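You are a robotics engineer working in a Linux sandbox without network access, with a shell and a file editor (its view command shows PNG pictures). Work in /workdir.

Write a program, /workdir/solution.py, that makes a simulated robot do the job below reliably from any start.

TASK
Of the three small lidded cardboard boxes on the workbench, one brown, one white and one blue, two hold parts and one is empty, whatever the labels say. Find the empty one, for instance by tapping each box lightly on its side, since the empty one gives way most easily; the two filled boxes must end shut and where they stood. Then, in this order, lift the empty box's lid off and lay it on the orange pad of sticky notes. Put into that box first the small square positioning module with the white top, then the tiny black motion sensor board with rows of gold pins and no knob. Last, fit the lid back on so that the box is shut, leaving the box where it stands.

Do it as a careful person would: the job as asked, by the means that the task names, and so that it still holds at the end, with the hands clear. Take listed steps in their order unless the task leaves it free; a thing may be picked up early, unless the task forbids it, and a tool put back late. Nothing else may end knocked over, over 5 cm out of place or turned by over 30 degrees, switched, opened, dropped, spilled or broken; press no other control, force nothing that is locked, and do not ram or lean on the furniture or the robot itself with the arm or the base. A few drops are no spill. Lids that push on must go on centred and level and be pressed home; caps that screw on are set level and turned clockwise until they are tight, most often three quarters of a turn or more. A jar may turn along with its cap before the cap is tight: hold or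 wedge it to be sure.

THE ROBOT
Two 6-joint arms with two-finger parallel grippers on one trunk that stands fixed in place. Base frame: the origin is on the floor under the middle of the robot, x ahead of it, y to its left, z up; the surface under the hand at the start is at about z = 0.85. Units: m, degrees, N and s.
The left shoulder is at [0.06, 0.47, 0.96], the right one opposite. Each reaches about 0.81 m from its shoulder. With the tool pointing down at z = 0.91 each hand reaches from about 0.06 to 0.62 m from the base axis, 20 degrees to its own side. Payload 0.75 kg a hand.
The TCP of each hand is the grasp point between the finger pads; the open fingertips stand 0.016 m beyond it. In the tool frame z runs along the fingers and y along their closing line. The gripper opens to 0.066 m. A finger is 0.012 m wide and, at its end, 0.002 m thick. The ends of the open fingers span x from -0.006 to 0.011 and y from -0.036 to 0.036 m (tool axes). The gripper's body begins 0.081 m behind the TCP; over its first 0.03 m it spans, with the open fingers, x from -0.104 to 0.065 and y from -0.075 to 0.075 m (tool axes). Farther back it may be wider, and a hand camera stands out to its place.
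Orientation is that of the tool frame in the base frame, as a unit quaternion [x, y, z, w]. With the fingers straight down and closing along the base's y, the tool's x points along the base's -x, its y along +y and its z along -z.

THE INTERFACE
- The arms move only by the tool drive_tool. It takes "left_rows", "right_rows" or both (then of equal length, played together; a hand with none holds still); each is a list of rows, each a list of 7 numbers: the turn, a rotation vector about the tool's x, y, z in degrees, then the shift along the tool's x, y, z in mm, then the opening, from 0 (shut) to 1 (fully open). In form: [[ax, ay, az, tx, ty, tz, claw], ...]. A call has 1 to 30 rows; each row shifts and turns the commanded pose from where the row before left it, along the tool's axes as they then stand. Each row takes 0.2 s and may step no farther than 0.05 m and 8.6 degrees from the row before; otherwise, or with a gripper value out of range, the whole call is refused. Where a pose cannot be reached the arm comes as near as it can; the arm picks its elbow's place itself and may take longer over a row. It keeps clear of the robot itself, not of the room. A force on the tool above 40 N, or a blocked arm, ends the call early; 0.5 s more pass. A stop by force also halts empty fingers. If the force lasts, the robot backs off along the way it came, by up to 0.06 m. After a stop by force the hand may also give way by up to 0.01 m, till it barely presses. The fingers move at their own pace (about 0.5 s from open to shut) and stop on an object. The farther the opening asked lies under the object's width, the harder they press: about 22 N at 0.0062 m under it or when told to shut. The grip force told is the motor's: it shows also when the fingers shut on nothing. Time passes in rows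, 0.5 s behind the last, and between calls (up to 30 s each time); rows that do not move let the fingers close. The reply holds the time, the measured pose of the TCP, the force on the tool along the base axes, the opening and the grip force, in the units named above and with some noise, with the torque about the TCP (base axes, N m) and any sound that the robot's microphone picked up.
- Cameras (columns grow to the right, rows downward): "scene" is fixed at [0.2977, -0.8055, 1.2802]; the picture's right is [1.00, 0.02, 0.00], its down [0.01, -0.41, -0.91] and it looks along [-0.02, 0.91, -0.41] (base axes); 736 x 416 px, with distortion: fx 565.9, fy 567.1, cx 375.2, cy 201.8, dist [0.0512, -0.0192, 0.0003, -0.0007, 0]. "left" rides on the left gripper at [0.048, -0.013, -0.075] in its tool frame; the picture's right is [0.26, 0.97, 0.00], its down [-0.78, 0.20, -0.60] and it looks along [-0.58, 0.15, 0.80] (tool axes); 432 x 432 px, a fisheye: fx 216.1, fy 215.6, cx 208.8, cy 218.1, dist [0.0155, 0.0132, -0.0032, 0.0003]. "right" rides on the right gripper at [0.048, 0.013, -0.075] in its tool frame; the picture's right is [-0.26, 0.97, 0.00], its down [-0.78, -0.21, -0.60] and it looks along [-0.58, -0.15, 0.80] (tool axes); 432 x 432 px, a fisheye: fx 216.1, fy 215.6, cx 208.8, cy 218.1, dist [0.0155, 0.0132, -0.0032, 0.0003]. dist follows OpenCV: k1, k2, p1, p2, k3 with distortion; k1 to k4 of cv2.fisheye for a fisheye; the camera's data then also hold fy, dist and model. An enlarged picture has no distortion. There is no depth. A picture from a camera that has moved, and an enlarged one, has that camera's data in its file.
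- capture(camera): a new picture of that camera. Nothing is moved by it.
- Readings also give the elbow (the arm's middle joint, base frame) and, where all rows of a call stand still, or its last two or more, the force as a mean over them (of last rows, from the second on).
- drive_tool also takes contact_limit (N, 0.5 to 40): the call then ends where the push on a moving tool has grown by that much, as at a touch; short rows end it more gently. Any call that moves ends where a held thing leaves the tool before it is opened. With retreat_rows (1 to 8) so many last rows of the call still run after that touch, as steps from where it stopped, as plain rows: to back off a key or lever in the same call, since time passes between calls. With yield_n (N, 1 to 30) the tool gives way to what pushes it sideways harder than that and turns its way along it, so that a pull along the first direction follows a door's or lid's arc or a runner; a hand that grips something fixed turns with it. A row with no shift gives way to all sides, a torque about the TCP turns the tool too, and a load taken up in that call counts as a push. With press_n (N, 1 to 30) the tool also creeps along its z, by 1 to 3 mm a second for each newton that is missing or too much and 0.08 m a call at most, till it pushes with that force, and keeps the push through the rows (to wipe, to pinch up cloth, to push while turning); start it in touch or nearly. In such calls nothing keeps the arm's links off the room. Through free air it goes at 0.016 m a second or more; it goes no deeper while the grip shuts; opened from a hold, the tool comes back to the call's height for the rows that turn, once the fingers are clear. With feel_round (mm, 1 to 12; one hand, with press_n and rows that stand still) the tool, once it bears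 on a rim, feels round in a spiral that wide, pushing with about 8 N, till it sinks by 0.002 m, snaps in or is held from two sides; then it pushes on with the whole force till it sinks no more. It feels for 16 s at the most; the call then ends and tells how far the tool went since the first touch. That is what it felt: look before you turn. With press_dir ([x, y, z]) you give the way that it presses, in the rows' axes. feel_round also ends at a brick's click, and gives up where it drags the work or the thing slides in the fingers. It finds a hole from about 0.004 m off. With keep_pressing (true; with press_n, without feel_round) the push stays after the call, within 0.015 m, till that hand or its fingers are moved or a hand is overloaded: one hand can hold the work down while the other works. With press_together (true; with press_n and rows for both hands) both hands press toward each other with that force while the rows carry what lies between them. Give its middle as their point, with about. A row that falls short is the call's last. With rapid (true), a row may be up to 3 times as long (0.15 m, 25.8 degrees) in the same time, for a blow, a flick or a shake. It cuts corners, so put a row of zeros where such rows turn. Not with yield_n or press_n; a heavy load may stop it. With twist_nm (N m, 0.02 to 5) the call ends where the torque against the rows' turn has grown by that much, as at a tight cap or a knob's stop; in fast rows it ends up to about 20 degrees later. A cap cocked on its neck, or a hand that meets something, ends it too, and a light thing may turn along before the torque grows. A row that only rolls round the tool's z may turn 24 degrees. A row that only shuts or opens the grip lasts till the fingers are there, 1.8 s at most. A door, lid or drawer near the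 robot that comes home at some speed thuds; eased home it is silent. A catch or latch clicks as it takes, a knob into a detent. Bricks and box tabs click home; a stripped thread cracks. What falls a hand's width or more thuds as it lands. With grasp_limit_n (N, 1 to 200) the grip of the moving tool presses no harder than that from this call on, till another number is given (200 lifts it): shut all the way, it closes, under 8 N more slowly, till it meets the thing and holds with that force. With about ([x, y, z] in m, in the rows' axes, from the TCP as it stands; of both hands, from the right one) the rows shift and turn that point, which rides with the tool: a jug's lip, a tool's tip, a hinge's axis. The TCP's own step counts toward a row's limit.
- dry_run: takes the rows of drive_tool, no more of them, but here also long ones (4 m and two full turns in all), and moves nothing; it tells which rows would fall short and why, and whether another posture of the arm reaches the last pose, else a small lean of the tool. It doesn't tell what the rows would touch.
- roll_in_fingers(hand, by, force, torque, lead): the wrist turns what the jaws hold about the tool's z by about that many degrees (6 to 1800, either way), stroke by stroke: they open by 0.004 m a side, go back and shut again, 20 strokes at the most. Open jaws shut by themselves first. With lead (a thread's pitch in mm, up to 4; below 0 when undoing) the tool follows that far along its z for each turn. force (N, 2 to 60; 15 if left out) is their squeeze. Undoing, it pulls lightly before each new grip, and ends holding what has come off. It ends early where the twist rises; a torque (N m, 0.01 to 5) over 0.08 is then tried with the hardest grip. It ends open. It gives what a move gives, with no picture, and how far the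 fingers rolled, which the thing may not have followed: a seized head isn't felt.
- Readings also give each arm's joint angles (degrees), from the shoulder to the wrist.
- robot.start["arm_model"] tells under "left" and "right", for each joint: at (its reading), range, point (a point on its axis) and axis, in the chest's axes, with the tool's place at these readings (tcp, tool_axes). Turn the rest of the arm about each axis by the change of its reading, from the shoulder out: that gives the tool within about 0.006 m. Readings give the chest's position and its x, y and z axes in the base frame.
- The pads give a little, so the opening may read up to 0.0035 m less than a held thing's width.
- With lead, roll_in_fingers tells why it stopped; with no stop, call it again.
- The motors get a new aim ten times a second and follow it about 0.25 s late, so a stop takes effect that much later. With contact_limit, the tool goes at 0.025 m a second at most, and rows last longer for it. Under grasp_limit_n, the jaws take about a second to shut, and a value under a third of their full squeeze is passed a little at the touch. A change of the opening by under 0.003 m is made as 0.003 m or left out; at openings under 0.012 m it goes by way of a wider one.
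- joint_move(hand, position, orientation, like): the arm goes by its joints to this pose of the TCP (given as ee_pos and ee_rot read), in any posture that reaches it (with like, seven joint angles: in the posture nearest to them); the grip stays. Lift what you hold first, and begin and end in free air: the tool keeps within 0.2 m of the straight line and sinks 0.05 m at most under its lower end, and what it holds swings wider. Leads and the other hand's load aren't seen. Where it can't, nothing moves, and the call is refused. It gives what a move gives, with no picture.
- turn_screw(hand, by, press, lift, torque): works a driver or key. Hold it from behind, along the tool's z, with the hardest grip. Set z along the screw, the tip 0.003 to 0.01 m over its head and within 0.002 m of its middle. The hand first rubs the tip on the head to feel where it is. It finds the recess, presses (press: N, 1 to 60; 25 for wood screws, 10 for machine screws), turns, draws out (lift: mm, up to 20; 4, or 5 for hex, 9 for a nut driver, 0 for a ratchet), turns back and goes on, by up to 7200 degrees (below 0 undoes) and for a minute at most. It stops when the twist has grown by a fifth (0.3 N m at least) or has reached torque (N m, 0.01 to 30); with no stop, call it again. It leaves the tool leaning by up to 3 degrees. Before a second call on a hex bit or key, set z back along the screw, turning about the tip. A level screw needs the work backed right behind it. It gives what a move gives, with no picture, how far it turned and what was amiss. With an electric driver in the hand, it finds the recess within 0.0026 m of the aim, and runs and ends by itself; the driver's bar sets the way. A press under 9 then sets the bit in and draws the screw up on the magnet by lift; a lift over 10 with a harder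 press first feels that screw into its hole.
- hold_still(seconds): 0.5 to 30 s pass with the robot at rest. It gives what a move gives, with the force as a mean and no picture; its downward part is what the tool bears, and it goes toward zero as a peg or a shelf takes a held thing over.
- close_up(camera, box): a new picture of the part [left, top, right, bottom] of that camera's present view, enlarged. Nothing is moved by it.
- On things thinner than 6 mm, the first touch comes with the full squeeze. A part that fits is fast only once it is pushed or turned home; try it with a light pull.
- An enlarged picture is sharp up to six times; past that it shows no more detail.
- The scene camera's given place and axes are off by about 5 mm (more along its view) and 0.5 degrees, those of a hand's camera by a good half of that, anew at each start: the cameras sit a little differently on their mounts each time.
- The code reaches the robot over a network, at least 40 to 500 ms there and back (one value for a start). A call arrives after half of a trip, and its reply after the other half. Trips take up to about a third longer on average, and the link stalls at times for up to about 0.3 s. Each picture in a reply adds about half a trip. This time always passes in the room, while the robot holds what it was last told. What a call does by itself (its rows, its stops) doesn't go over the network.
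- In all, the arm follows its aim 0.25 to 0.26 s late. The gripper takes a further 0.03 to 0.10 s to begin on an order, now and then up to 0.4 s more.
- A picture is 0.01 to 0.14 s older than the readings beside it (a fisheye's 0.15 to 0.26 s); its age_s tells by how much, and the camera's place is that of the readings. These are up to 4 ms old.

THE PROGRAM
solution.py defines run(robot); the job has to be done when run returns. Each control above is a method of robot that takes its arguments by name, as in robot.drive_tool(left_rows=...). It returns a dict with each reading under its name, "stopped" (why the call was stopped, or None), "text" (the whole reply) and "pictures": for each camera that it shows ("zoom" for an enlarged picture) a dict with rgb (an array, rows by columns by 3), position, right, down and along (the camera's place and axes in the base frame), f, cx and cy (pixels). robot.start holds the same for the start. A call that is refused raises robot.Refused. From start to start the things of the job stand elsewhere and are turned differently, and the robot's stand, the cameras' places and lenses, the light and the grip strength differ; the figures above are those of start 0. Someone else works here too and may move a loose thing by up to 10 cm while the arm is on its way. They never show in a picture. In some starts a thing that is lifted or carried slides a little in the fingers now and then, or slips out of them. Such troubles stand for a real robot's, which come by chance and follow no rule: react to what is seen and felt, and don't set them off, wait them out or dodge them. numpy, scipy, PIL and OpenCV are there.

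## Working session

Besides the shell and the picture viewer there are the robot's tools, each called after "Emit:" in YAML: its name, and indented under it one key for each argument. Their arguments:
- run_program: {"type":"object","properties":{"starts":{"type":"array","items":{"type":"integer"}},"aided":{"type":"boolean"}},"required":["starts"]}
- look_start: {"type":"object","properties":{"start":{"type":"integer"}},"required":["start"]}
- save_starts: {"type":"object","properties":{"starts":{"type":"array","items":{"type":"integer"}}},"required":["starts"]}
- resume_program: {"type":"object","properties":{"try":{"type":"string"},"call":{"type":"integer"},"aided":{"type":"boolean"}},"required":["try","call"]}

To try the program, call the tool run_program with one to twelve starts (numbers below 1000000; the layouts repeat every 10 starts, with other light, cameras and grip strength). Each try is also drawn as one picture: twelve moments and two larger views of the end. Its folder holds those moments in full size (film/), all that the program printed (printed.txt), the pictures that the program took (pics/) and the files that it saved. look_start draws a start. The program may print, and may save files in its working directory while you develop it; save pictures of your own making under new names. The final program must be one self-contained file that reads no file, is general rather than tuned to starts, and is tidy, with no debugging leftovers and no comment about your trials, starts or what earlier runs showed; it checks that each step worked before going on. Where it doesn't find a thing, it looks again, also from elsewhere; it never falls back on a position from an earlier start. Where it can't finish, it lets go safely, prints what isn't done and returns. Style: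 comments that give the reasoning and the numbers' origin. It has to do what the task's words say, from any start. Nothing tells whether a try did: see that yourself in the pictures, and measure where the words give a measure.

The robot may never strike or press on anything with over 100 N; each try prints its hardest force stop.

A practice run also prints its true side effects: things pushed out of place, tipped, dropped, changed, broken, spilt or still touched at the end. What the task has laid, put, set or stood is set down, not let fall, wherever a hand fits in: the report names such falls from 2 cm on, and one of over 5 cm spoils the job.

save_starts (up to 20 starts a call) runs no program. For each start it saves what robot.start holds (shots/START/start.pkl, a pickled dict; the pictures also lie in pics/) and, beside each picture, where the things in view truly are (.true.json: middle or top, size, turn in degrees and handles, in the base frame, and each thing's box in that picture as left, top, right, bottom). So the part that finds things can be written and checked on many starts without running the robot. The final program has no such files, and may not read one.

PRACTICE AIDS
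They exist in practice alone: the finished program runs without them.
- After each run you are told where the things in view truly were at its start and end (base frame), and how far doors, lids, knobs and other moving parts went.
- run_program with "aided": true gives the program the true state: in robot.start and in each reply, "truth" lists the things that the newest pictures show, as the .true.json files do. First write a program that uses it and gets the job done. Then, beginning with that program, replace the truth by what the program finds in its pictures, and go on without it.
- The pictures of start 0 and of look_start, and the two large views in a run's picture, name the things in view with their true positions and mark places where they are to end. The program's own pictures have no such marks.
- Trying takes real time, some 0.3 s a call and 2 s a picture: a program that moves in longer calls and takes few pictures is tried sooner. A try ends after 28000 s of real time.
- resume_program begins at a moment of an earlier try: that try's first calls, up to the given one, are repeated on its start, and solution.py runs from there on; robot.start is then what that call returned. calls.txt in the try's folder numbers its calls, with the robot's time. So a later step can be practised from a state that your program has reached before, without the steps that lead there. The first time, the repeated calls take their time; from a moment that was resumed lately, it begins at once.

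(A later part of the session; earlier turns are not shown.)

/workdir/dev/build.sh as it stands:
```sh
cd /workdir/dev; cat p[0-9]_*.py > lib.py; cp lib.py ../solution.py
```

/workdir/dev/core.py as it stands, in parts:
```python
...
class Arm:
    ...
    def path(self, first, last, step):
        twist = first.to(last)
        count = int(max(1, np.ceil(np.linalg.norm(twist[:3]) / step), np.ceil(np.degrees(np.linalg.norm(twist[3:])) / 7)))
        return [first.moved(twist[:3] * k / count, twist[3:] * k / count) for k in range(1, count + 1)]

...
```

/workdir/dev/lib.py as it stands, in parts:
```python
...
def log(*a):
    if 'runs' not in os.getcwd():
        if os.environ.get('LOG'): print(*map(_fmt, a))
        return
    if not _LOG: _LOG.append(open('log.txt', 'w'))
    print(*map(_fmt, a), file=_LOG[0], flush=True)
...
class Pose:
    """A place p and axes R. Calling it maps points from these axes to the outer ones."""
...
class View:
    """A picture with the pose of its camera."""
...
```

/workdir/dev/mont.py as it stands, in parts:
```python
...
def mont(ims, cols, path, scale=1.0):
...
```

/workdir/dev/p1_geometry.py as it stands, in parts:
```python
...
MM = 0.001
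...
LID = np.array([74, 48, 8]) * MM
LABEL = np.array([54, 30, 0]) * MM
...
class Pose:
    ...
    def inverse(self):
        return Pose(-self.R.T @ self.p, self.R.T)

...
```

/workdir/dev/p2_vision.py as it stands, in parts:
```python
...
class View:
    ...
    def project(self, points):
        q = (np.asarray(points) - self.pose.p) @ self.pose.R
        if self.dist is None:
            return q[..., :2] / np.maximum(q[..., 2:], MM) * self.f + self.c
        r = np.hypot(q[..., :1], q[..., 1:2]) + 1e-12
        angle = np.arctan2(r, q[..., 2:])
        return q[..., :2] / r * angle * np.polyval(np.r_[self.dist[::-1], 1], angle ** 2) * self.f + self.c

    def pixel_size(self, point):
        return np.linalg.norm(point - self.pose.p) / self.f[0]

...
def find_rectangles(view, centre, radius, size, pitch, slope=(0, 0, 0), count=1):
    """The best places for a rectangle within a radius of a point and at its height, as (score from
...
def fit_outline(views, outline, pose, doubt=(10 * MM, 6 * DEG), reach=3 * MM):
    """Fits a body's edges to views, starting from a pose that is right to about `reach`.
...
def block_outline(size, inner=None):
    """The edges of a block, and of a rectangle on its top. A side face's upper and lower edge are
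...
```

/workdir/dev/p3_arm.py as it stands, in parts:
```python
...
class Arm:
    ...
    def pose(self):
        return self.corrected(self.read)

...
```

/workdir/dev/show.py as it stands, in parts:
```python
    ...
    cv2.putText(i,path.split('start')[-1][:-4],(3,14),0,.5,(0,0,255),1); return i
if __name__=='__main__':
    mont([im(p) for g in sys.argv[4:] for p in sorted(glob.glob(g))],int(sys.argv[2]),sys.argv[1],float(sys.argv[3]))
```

```bash
cd /workdir/runs/016_start0; grep -v -e '^    ' -e '  view' -e guesses -e 'note.*None' log.txt | cut -c1-200 | head -120
```

```text
STEP survey 0.00
calibrated left True [-5.   2.4  2.4]
  note brown lid <[342.3 152.5 874.7] yaw 89.5 tilt [-2.9 -3.1]> left level [-4.2 -0.8] rise 1.29
  note brown lid <[336.5 144.3 874.1] yaw 89.0 tilt [-0.5 -0.1]> left level [-4.6 -0.6] rise 0.39
roll left 0.07
calibrated right True [ 1.1 -1.1  3.8]
  note white lid <[415.3 -12.7 872.6] yaw 93.2 tilt [ 3.3 -1.5]> right level [-3.6 -0.7] rise -1.91
  note white lid <[430.8 -21.1 876.6] yaw 93.2 tilt [-1.7  1. ]> right level [-1.7 -0.5] rise -5.09
  note white lid <[423.7 -17.  870.1] yaw 92.6 tilt [ 0.6 -0.5]> right level [-2.4 -0.5] rise -2.24
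roll right 1.27
  note blue lid <[303.6 -14.9 872.2] yaw 89.5 tilt [ 0.2 -0.8]> left level [-4.9 -1.3] rise 0.00
  note positioning module <[418.1  70.4 856.5] yaw 18.7 tilt [2.6 2.2]> left level [-4.9 -1.3] rise 0.00
  note pad of sticky notes <[ 386.8 -257.6  855.6] yaw 34.0 tilt [ 0.9 -0.7]> right level [-3.9 -0.4] rise -0.63
  note motion sensor board <[ 421.5 -130.6  861.4] yaw 163.6 tilt [-0. -0.]> right level [-3.9 -0.4] rise -0.63
STEP open_if_empty white box 121.20
plan white lid 25.75 right <[426.4 -19.3 867.4] yaw 91.4 tilt [-0.3 12.4]>
  note white lid <[430.1 -19.8 877.7] yaw 90.7 tilt [-1.2 -0.2]> right level [-3.1  0.4] rise -3.83
  note white lid <[430.2 -20.9 874. ] yaw 91.3 tilt [ 0.3 -0.6]> right level [-3.6  0.7] rise -4.86
settle [ 2.9 -0.8  1.8] [ 0.3 -0.3  0.1]
settle [-0.4 -2.2 -1.8] [-0.2  0.2 -0.1]
settle [ 0.6 -0.7 -0.6] [-0.1  0.1 -0.1]
gripped white lid 48.20 <[ 0.4  0.  -5.1] yaw 0.1 tilt [12.5  0.1]>
regard white lid <[ 0.2  0.  -0.5] yaw -0.2 tilt [0.2 0.1]>
  note white box <[430.6 -19.4 870.2] yaw 90.8 tilt [-0.3  0.7]> right level [-3.   0.4] rise -3.64
regard white lid <[-0.  -0.   0.1] yaw -0.0 tilt [-0.1 -0.1]>
  contents white box 0.86 0.019 4.33
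TROUBLE the right arm was stopped: stopped in row 14 (right hand): the held thing left the tool; the commanded pose is now the measured one
STEP open_if_empty white box 158.90
  note white lid <[ 354.1 -228.9  866.8] yaw 116.1 tilt [1.6 0.1]> right level [-3.   0.4] rise -3.64
plan white lid 51.50 right <[ 353.9 -228.9  860.5] yaw -63.9 tilt [-0.5 -2.3]>
  note white lid <[ 357.3 -231.1  867.2] yaw 115.4 tilt [1.6 0.3]> right level [-3.   0.4] rise -3.64
  note white lid <[ 355.9 -230.1  866.3] yaw 115.0 tilt [0.7 0.3]> right level [-3.   0.4] rise -3.64
settle [-1.   1.3  1.3] [ 0.4 -0.1  0. ]
settle [-0.8 -0.5  0.4] [0.1 0.2 0. ]
gripped white lid 47.80 <[ 0.5  0.  -6.7] yaw 180.0 tilt [ 2.7 -0.1]>
regard white lid <[-1.6 -0.1 -0.8] yaw -0.4 tilt [-0.2 -0.4]>
  note pad of sticky notes <[ 381.  -259.6  857.6] yaw 32.6 tilt [ 0.6 -0.3]> right level [-3.6  0.1] rise -1.12
regard white lid <[-0.1  0.   0.1] yaw -0.0 tilt [0.1 0. ]>
settle [ 0.3  0.5 -0.6] [-0.1 -0.1  0.2]
  note white lid <[ 381.3 -259.8  868.7] yaw 122.6 tilt [0.4 0.8]> right level [-3.6  0.1] rise -1.12
check white lid <[0.2 0.2 0.7] yaw 0.0 tilt [ 0.5 -0.7]>
  note white lid <[ 381.3 -259.8  868.7] yaw 122.6 tilt [0.4 0.8]> right level [-3.2 -0.6] rise -1.74
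STEP put_in positioning module white box 214.60
plan positioning module 25.34 left <[417.9  70.2 852.9] yaw 19.0 tilt [9.2 1.9]>
  note positioning module <[406.  130.1 853.2] yaw 16.6 tilt [-0.4 -3.8]> left level [-4.9 -1.3] rise 0.00
TROUBLE the positioning module is not where it was
STEP put_in positioning module white box 233.80
plan positioning module 24.69 left <[406.  130.3 849.6] yaw -73.6 tilt [ 4.  -8.2]>
  note positioning module <[403.3 131.4 853.2] yaw 15.6 tilt [-3.1 -5.9]> left level [-4.9 -1.3] rise 0.00
  note positioning module <[404.  131.4 853.2] yaw 16.2 tilt [ 2.4 -5.7]> left level [-4.9 -1.3] rise 0.00
settle [ 3.8  3.  -0.6] [-0.1 -0.2 -0.1]
settle [2.5 1.3 1.6] [-0.1 -0.4  0.1]
settle [ 0.1  0.6 -1.8] [ 0.1  0.  -0.1]
settle [0.2 0.2 1.7] [ 0.1  0.  -0.1]
settle [ 0.6 -0.1 -1.2] [ 0.1 -0.  -0.1]
gripped positioning module 20.80 <[ 0.9  0.  -2.3] yaw -89.9 tilt [12.5  0.1]>
regard positioning module <[-0.2  1.  -1.1] yaw -0.3 tilt [-2.   1.7]>
  note white box <[431.3 -19.4 869.9] yaw 89.1 tilt [0.4 0.8]> left level [-4.1 -0.9] rise 1.40
regard positioning module <[ 0.1 -0.4  0.1] yaw -0.5 tilt [-2.3 -3.3]>
in box <[-12.   -3.6 -10.4] yaw -0.3 tilt [6.3 4.9]> <[-12.1  -4.1 -11.9] yaw -86.3 tilt [-10.1 -18.8]>
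settle [-1.6  1.2 -6.4] [ 0.2  0.4 -0.1]
settle [-0.3  1.6 -4. ] [ 0.4  0.1 -0.1]
settle [-0.8 -0.4  3.8] [-0.4 -0.1 -0. ]
settle [-0.3 -0.1  3.4] [-0.2 -0.3  0. ]
settle [-0.8 -1.1 -0.2] [-0.2  0.1 -0. ]
  miss [-0.6 -1.   0.6]
  note white box <[431.8 -19.9 871.1] yaw 91.6 tilt [-0.2 -0.2]> right level [-3.2 -0.4] rise -1.39
  contents white box 0.91 0.165 -14.71
STEP put_in motion sensor board white box 332.20
plan motion sensor board 12.14 right <[ 418.6 -129.7  859.9] yaw 163.6 tilt [ 7.2 -2.1]>
  note motion sensor board <[ 425.3 -133.9  856.8] yaw 161.0 tilt [0. 0.]> right level [-3.2 -0.4] rise -1.39
  note motion sensor board <[ 425.5 -134.1  857.2] yaw 160.6 tilt [0. 0.]> right level [-3.2 -0.4] rise -1.39
settle [-1.4 -0.9  1.4] [0.3 0.  0.2]
settle [-0.8 -1.3  1.9] [ 0.1  0.  -0. ]
settle [-0.7 -0.3  0.6] [ 0.1  0.2 -0.1]
gripped motion sensor board 17.20 <[-2.7  0.  -1.7] yaw 0.1 tilt [-7.8 -0.1]>
regard motion sensor board <[-2.   0.1 -2.1] yaw 0.0 tilt [-0.4  0.1]>
TROUBLE the white box is not where it was
STEP put_in motion sensor board white box 369.80
settle [ -0.8  -2.3 -14.2] [-1.   1.1  0. ]
settle [ -1.7  -3.3 -14.1] [-1.   0.9 -0. ]
settle [ -2.   -3.3 -14.1] [-1.3  1.2  0. ]
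settle [ -1.4  -3.  -14.2] [-1.3  0.9 -0.2]
settle [ -1.2  -2.6 -14. ] [-1.2  0.9 -0.1]
TROUBLE the right hand stays 14 mm off its aim
STEP put_in motion sensor board white box 394.40
settle [ -2.4  -3.8 -13.6] [-1.4  1.  -0.2]
settle [ -2.7  -3.3 -13.6] [-1.3  1.2 -0.3]
settle [ -2.5  -3.1 -13.4] [-1.1  1.1 -0.4]
settle [ -2.6  -2.9 -13.3] [-1.5  1.4 -0.3]
settle [ -3.4  -3.2 -13.2] [-1.3  1.1 -0.2]
TROUBLE the right hand stays 13 mm off its aim
STEP put_in motion sensor board white box 412.70
settle [1.7 3.3 7.6] [ 0.6 -0.4 -0. ]
settle [2.  3.3 7.6] [ 0.7 -0.5  0.1]
settle [2.7 3.1 6.1] [ 0.7 -0.5 -0. ]
settle [1.3 3.3 6.1] [ 0.5 -0.3 -0. ]
settle [0.1 1.5 3.4] [ 0.4 -0.2 -0.1]
  note white box <[439.5 -11.  870.9] yaw 91.2 tilt [0.  0.1]> right level [-3.1 -0.4] rise -0.85
plan motion sensor board 39.30 right <[418.1 -56.4 851.7] yaw 92.1 tilt [-1.  16.7]>
TROUBLE the motion sensor board is not where it was
STEP put_in motion sensor board white box 533.00
  note white box <[441.1 -12.3 872.5] yaw 90.5 tilt [ 0.2 -0. ]> right level [-3.3 -0.5] rise -1.90
  contents white box 0.88 0.171 -14.38
TROUBLE not found: motion sensor board
STEP put_in motion sensor board white box 744.20
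  note white box <[442.1 -12.4 872.7] yaw 90.6 tilt [-0.2  0.1]> right level [-3.1 -0.5] rise -3.00
  contents white box 0.89 0.174 -15.04
TROUBLE not found: motion sensor board
STEP put_in motion sensor board white box 943.80
  note white box <[442.1 -12.4 870.2] yaw 90.7 tilt [-0.1 -0. ]> right level [-3.  -0.4] rise -1.73
  contents white box 0.91 0.178 -15.82
TROUBLE not found: motion sensor board
STEP put_in motion sensor board white box 1143.20
  note white box <[441.9 -12.4 871.3] yaw 90.5 tilt [0. 0.]> right level [-3.1 -0.4] rise -1.51
  contents white box 0.91 0.173 -16.21
TROUBLE not found: motion sensor board
STEP park 1344.10
```

View /workdir/runs/016_start0/film.png

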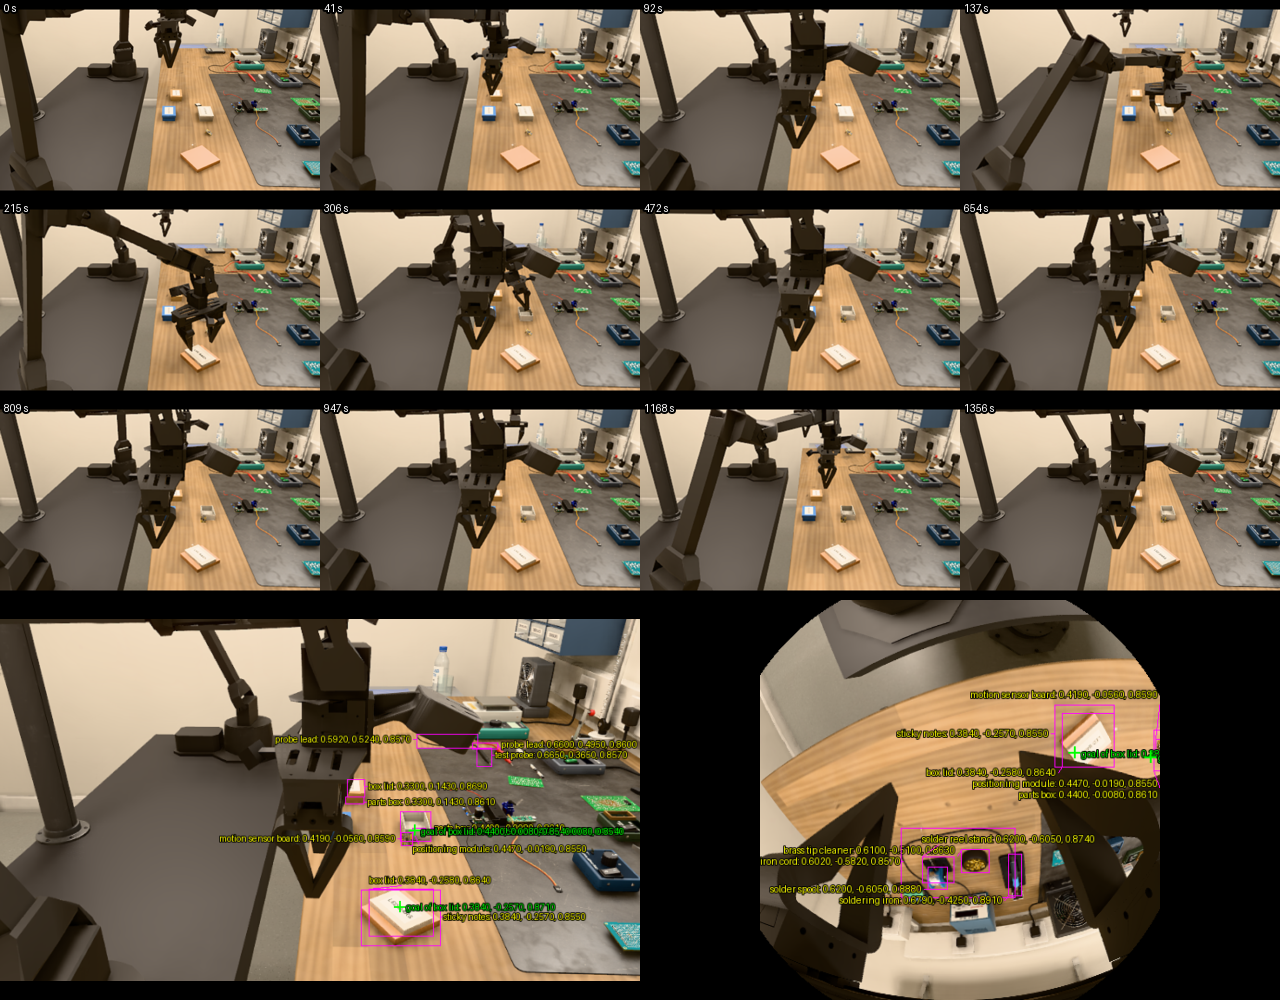

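```bash
cd /workdir/dev; cat > v.py <<'E'
import sys,glob,pickle; sys.path.insert(0,'/workdir/dev')
from lib import *; from mont import mont
def load(path):
    d,k=pickle.load(open(path,'rb')); un=lambda x: Pose(x[1],x[2]) if isinstance(x,tuple) and len(x)==3 and isinstance(x[0],str) else x
    v=View.__new__(View); v.__dict__.update({a:un(b) for a,b in d.items()}); v.rgb=v.rgb.astype(np.float32)
    return v,{a:un(b) for a,b in k.items()}
def im(path):
    v,k=load(path); i=v.rgb[...,::-1].astype(np.uint8).copy()
    cs,_=cv2.findContours(v.hidden,cv2.RETR_LIST,cv2.CHAIN_APPROX_NONE); cv2.drawContours(i,cs,-1,(0,255,0),1)
    cv2.putText(i,path.split('start')[-1].replace('/views','')[:-3],(3,14),0,.5,(0,0,255),1); return i
def files(run,*ns): return [f for n in ns for f in sorted(glob.glob(f'/workdir/runs/{run}*/views/{int(n):03d}_*' if n.isdigit() else f'/workdir/runs/{run}*/views/*{n}*'))]
if __name__=='__main__':   # v.py cols scale run:n,n,...
    fs=[f for a in sys.argv[3:] for f in files(a.split(':')[0],*a.split(':')[1].split(','))]
    mont([im(f) for f in fs],int(sys.argv[1]),'/workdir/dev/m1.png',float(sys.argv[2]))
E
cd ../runs/016_start0; grep -n -B22 'white box is not where' log.txt | cut -c1-150; sed -n 1,32p log.txt | cut -c1-150
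```

```text
357-  view 70 wide
358-  guesses white box [0.75, 0.74, 0.69, 0.67]
359-  view 71 scan white box
360-    fit white box 0.00 <[609.6  62.3 870.7] yaw 96.1 tilt [ 2.4 -2.7]> 0.50
361-    fit white box -4.00 <[622.3  67.8 863.5] yaw 93.2 tilt [-0.4  0.3]> 0.40
362-    fit white box 4.00 <[590.2  52.4 878.6] yaw 177.8 tilt [0.8 0.6]> 0.32
363-  note white box None right level [-3.2 -0.4] rise -1.39
364-  view 72 scan white box
365-    fit white box 0.00 <[310.5  38.  870.4] yaw -1.6 tilt [-0.9 -0.7]> 0.29
366-    fit white box -4.00 <[307.4  41.5 867.1] yaw 5.4 tilt [0.6 0.5]> 0.26
367-    fit white box 4.00 <[317.3  35.  873.8] yaw 1.4 tilt [ 2.6 -0.2]> 0.34
368-  note white box None right level [-3.2 -0.4] rise -1.39
369-  view 73 scan white box
370-    fit white box 0.00 <[560.4  17.3 868.9] yaw 11.0 tilt [-0.1  1.2]> 0.31
371-    fit white box -4.00 <[563.8   6.7 867.7] yaw 22.3 tilt [ 2.2 -2.5]> 0.42
372-    fit white box 4.00 <[552.7   1.3 872.2] yaw 25.1 tilt [-1.5  0.7]> 0.30
373-  note white box None right level [-3.2 -0.4] rise -1.39
374-  view 74 scan white box
375-    fit white box 0.00 <[334.1 -27.6 872.7] yaw 92.4 tilt [-2.6  1. ]> 0.39
376-    fit white box -4.00 <[328.6 -26.9 867.8] yaw 92.2 tilt [-5.9 -1.8]> 0.29
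377-    fit white box 4.00 <[336.9 -27.9 876.3] yaw 92.1 tilt [-4.5  0.1]> 0.39
378-  note white box None right level [-3.2 -0.4] rise -1.39
379:TROUBLE the white box is not where it was
STEP survey 0.00
calibrated left True [-5.   2.4  2.4]
  view 1 wide
  guesses white lid [0.93, 0.92, 0.71, 0.67]
  view 2 scan white lid
    fit white lid 0.00 <[311.5  -3.9 864.1] yaw 89.8 tilt [-4.1  0.6]> 0.73
    fit white lid -4.00 <[311.5  -3.9 864.1] yaw 89.8 tilt [-4.1  0.6]> 0.73
    fit white lid 4.00 <[311.5  -3.9 864.1] yaw 89.8 tilt [-4.1  0.6]> 0.72
  note white lid None left level [0. 0.] rise 0.00
  view 3 scan white lid
    fit white lid 0.00 <[342.3 152.5 874.7] yaw 89.5 tilt [-2.9 -3.1]> 0.98
    fit white lid -4.00 <[342.3 152.5 874.7] yaw 89.5 tilt [-2.9 -3.2]> 0.98
    fit white lid 4.00 <[342.3 152.5 874.7] yaw 89.5 tilt [-2.9 -3.1]> 0.97
  note white lid None left level [0. 0.] rise 0.00
  view 4 scan white lid
    fit white lid 0.00 <[340.4  79.7 873.8] yaw 85.5 tilt [-12.4   7.7]> 0.38
    fit white lid -4.00 <[340.5  80.3 860.8] yaw 90.2 tilt [ 3.8 -7.6]> 0.40
    fit white lid 4.00 <[321.8  75.  887.8] yaw 90.2 tilt [13.3 -5.9]> 0.35
  note white lid None left level [0. 0.] rise 0.00
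  view 5 scan white lid
    fit white lid 0.00 <[253.8 125.8 866.4] yaw 89.6 tilt [-5.7 -3.5]> 0.48
    fit white lid -4.00 <[253.8 125.8 866.4] yaw 89.6 tilt [-5.7 -3.5]> 0.48
    fit white lid 4.00 <[253.8 125.8 866.8] yaw 89.6 tilt [-5.9 -3.8]> 0.48
  note white lid None left level [0. 0.] rise 0.00
  guesses blue lid [0.93, 0.92, 0.71, 0.67]
    fit blue lid 0.00 <[311.5  -3.9 864.1] yaw 89.8 tilt [-4.1  0.6]> 0.73
    fit blue lid -4.00 <[311.5  -3.9 864.1] yaw 89.8 tilt [-4.1  0.6]> 0.73
    fit blue lid 4.00 <[311.5  -3.9 864.1] yaw 89.8 tilt [-4.1  0.6]> 0.72
  note blue lid None left level [0. 0.] rise 0.00
    fit blue lid 0.00 <[342.3 152.5 874.7] yaw 89.5 tilt [-2.9 -3.1]> 0.98
    fit blue lid -4.00 <[342.3 152.5 874.7] yaw 89.5 tilt [-2.9 -3.2]> 0.98
    fit blue lid 4.00 <[342.3 152.5 874.7] yaw 89.5 tilt [-2.9 -3.1]> 0.97
```

```bash
cd /workdir; ls runs/016_start0/views | head -70 | tr '\n' ' '; python3 dev/v.py 4 0.8 016:1,2,7,10,11,12,15,16,69,70,65,63
```

```text
001_wide.pk 002_scan_white_lid.pk 003_scan_white_lid.pk 004_scan_white_lid.pk 005_scan_white_lid.pk 006_wide.pk 007_scan_white_lid.pk 008_scan_white_lid.pk 009_wide.pk 010_scan_white_lid.pk 011_scan_pad_of_sticky_notes.pk 012_wide.pk 013_scan_white_lid.pk 014_scan_pad_of_sticky_notes.pk 015_wide.pk 016_scan_white_lid.pk 017_scan_white_lid.pk 018_wide.pk 019_scan_blue_lid.pk 020_scan_pad_of_sticky_notes.pk 021_scan_pad_of_sticky_notes.pk 022_scan_pad_of_sticky_notes.pk 023_scan_positioning_module.pk 024_scan_motion_sensor_board.pk 025_scan_motion_sensor_board.pk 026_scan_motion_sensor_board.pk 027_scan_motion_sensor_board.pk 028_wide.pk 029_scan_pad_of_sticky_notes.pk 030_scan_motion_sensor_board.pk 031_scan_motion_sensor_board.pk 032_scan_motion_sensor_board.pk 033_scan_motion_sensor_board.pk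 034_scan_motion_sensor_board.pk 035_wide.pk 036_scan_motion_sensor_board.pk 037_scan_motion_sensor_board.pk 038_scan_motion_sensor_board.pk 039_scan_motion_sensor_board.pk 040_scan_motion_sensor_board.pk 041_wide.pk 042_scan_motion_sensor_board.pk 043_scan_motion_sensor_board.pk 044_look_white_lid.pk 045_look_white_lid.pk 046_held_white_lid.pk 047_look_white_box.pk 048_held_white_lid.pk 049_wide.pk 050_scan_white_lid.pk 051_look_white_lid.pk 052_look_white_lid.pk 053_held_white_lid.pk 054_look_pad_of_sticky_notes.pk 055_held_white_lid.pk 056_look_white_lid.pk 057_look_positioning_module.pk 058_wide.pk 059_scan_positioning_module.pk 060_look_positioning_module.pk 061_look_positioning_module.pk 062_held_positioning_module.pk 063_look_white_box.pk 064_held_positioning_module.pk 065_look_white_box.pk 066_look_motion_sensor_board.pk 067_look_motion_sensor_board.pk 068_held_motion_sensor_board.pk 069_look_white_box.pk 070_wide.pk 
```

View /workdir/dev/m1.png

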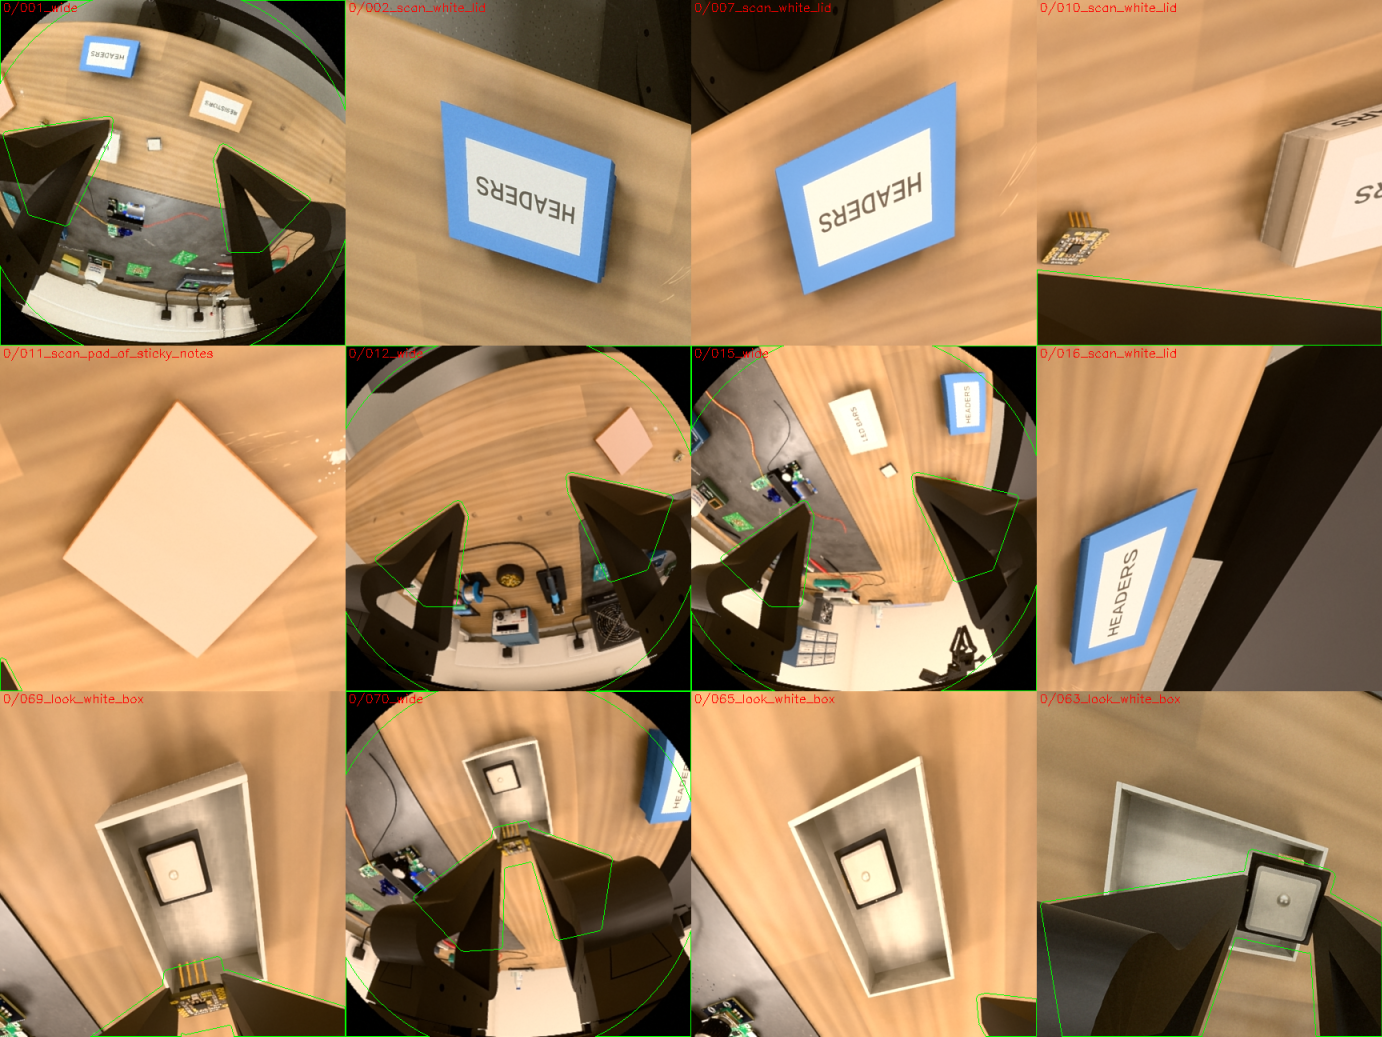

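```bash
cd /workdir; grep -A4 'view 11 ' runs/016_start0/log.txt; grep -A3 'view 8 ' runs/016_start0/log.txt; cat > dev/t10.py <<'E'
from v import *
ims=[]
for n in('2','7','16'):
    v,k=load(files('016',n)[0])
    sc,p0=find_rectangles(v,k['point'],.015,LID,MM)[0]
    for ol in (block_outline(LID,LABEL),):
        p,q=fit_outline([v],ol,p0); log(n,sc,p0,p,q)
    i=v.rgb[...,::-1].astype(np.uint8).copy()
    for P,c in((p0,(0,0,255)),(p,(0,255,0))):
        for g in ol(P.inverse()(v.pose.p),v.pixel_size(P.p)):
            for e in g:
                a,b=v.project(P(e)).round().astype(int).tolist(); cv2.line(i,a,b,c,1)
    ims.append(i)
    for reach in(.003,.005):
        p,q=fit_outline([v],ol,p0,reach=reach); log('   ',reach,p,q); p,q=fit_outline([v],ol,p,reach=reach); log('     again',p,q)
    sc,p0=find_rectangles(v,k['point'],.015,LABEL,MM)[0]
    p,q=fit_outline([v],block_outline(LABEL),p0); log('   label',sc,p,q); p,q=fit_outline([v],ol,p); log('   label+',p,q)
mont(ims,3,'dev/m1.png')
E
LOG=1 python3 dev/t10.py
```

```text
  view 11 scan pad of sticky notes
    fit pad of sticky notes 0.00 <[ 382.8 -254.6  858.2] yaw 34.7 tilt [-0.1 -1. ]> 1.00
    pad colour 255.87 220.74 179.87
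    fit pad of sticky notes -4.00 <[ 382.8 -254.6  858.1] yaw 34.7 tilt [-0.1 -1. ]> 1.00
    pad colour 255.87 220.74 179.87
  view 8 scan white lid
    fit white lid 0.00 <[415.3 -12.7 872.6] yaw 93.2 tilt [ 3.3 -1.5]> 0.91
    fit white lid -4.00 <[415.3 -12.7 872.6] yaw 93.2 tilt [ 3.3 -1.5]> 0.91
    fit white lid 4.00 <[415.3 -12.7 872.6] yaw 93.2 tilt [ 3.3 -1.6]> 0.91
2 0.88 <[311.9  -0.5 873. ] yaw 90.0 tilt [0. 0.]> <[311.5  -3.9 864.1] yaw 89.8 tilt [-4.1  0.6]> 0.73
    0.00 <[311.5  -3.9 864.1] yaw 89.8 tilt [-4.1  0.6]> 0.73
     again <[311.5  -6.  863.2] yaw 89.6 tilt [-3. -4.]> 0.97
    0.01 <[311.5  -6.  863.2] yaw 89.6 tilt [-2.9 -4. ]> 0.97
     again <[311.5  -6.  863.2] yaw 89.6 tilt [-3. -4.]> 0.97
   label 0.86 <[311.5  -6.2 862.6] yaw 89.6 tilt [-2.9 -3.8]> 1.00
   label+ <[311.5  -6.  863.2] yaw 89.6 tilt [-3. -4.]> 0.97
7 0.86 <[285.7 -17.8 873. ] yaw 95.0 tilt [0. 0.]> <[286.7 -20.  880.4] yaw 93.2 tilt [ 3.4 -1.3]> 1.00
    0.00 <[286.7 -20.  880.4] yaw 93.2 tilt [ 3.4 -1.3]> 1.00
     again <[286.7 -20.  880.4] yaw 93.2 tilt [ 3.5 -1.3]> 1.00
    0.01 <[286.7 -20.  880.4] yaw 93.2 tilt [ 3.5 -1.3]> 1.00
     again <[286.7 -20.  880.4] yaw 93.2 tilt [ 3.5 -1.3]> 1.00
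   label 0.90 <[286.7 -20.  880.3] yaw 93.2 tilt [ 3.1 -1.5]> 1.00
   label+ <[286.7 -20.  880.4] yaw 93.2 tilt [ 3.5 -1.3]> 1.00
16 0.92 <[302.5 -28.2 873. ] yaw 95.0 tilt [0. 0.]> <[300.9 -28.3 871.4] yaw 93.0 tilt [-1.1 -1. ]> 0.80
    0.00 <[300.9 -28.3 871.4] yaw 93.0 tilt [-1.1 -1. ]> 0.80
     again <[300.8 -28.3 871.4] yaw 93.0 tilt [-1.2 -1. ]> 0.82
    0.01 <[300.9 -28.3 871.4] yaw 93.0 tilt [-1.1 -1. ]> 0.80
     again <[300.8 -28.3 871.4] yaw 93.0 tilt [-1.1 -1. ]> 0.82
   label 0.94 <[302.3 -28.9 873.9] yaw 93.6 tilt [-0.3  0.5]> 1.00
   label+ <[300.9 -28.3 871.4] yaw 93.0 tilt [-1.1 -1. ]> 0.81
```

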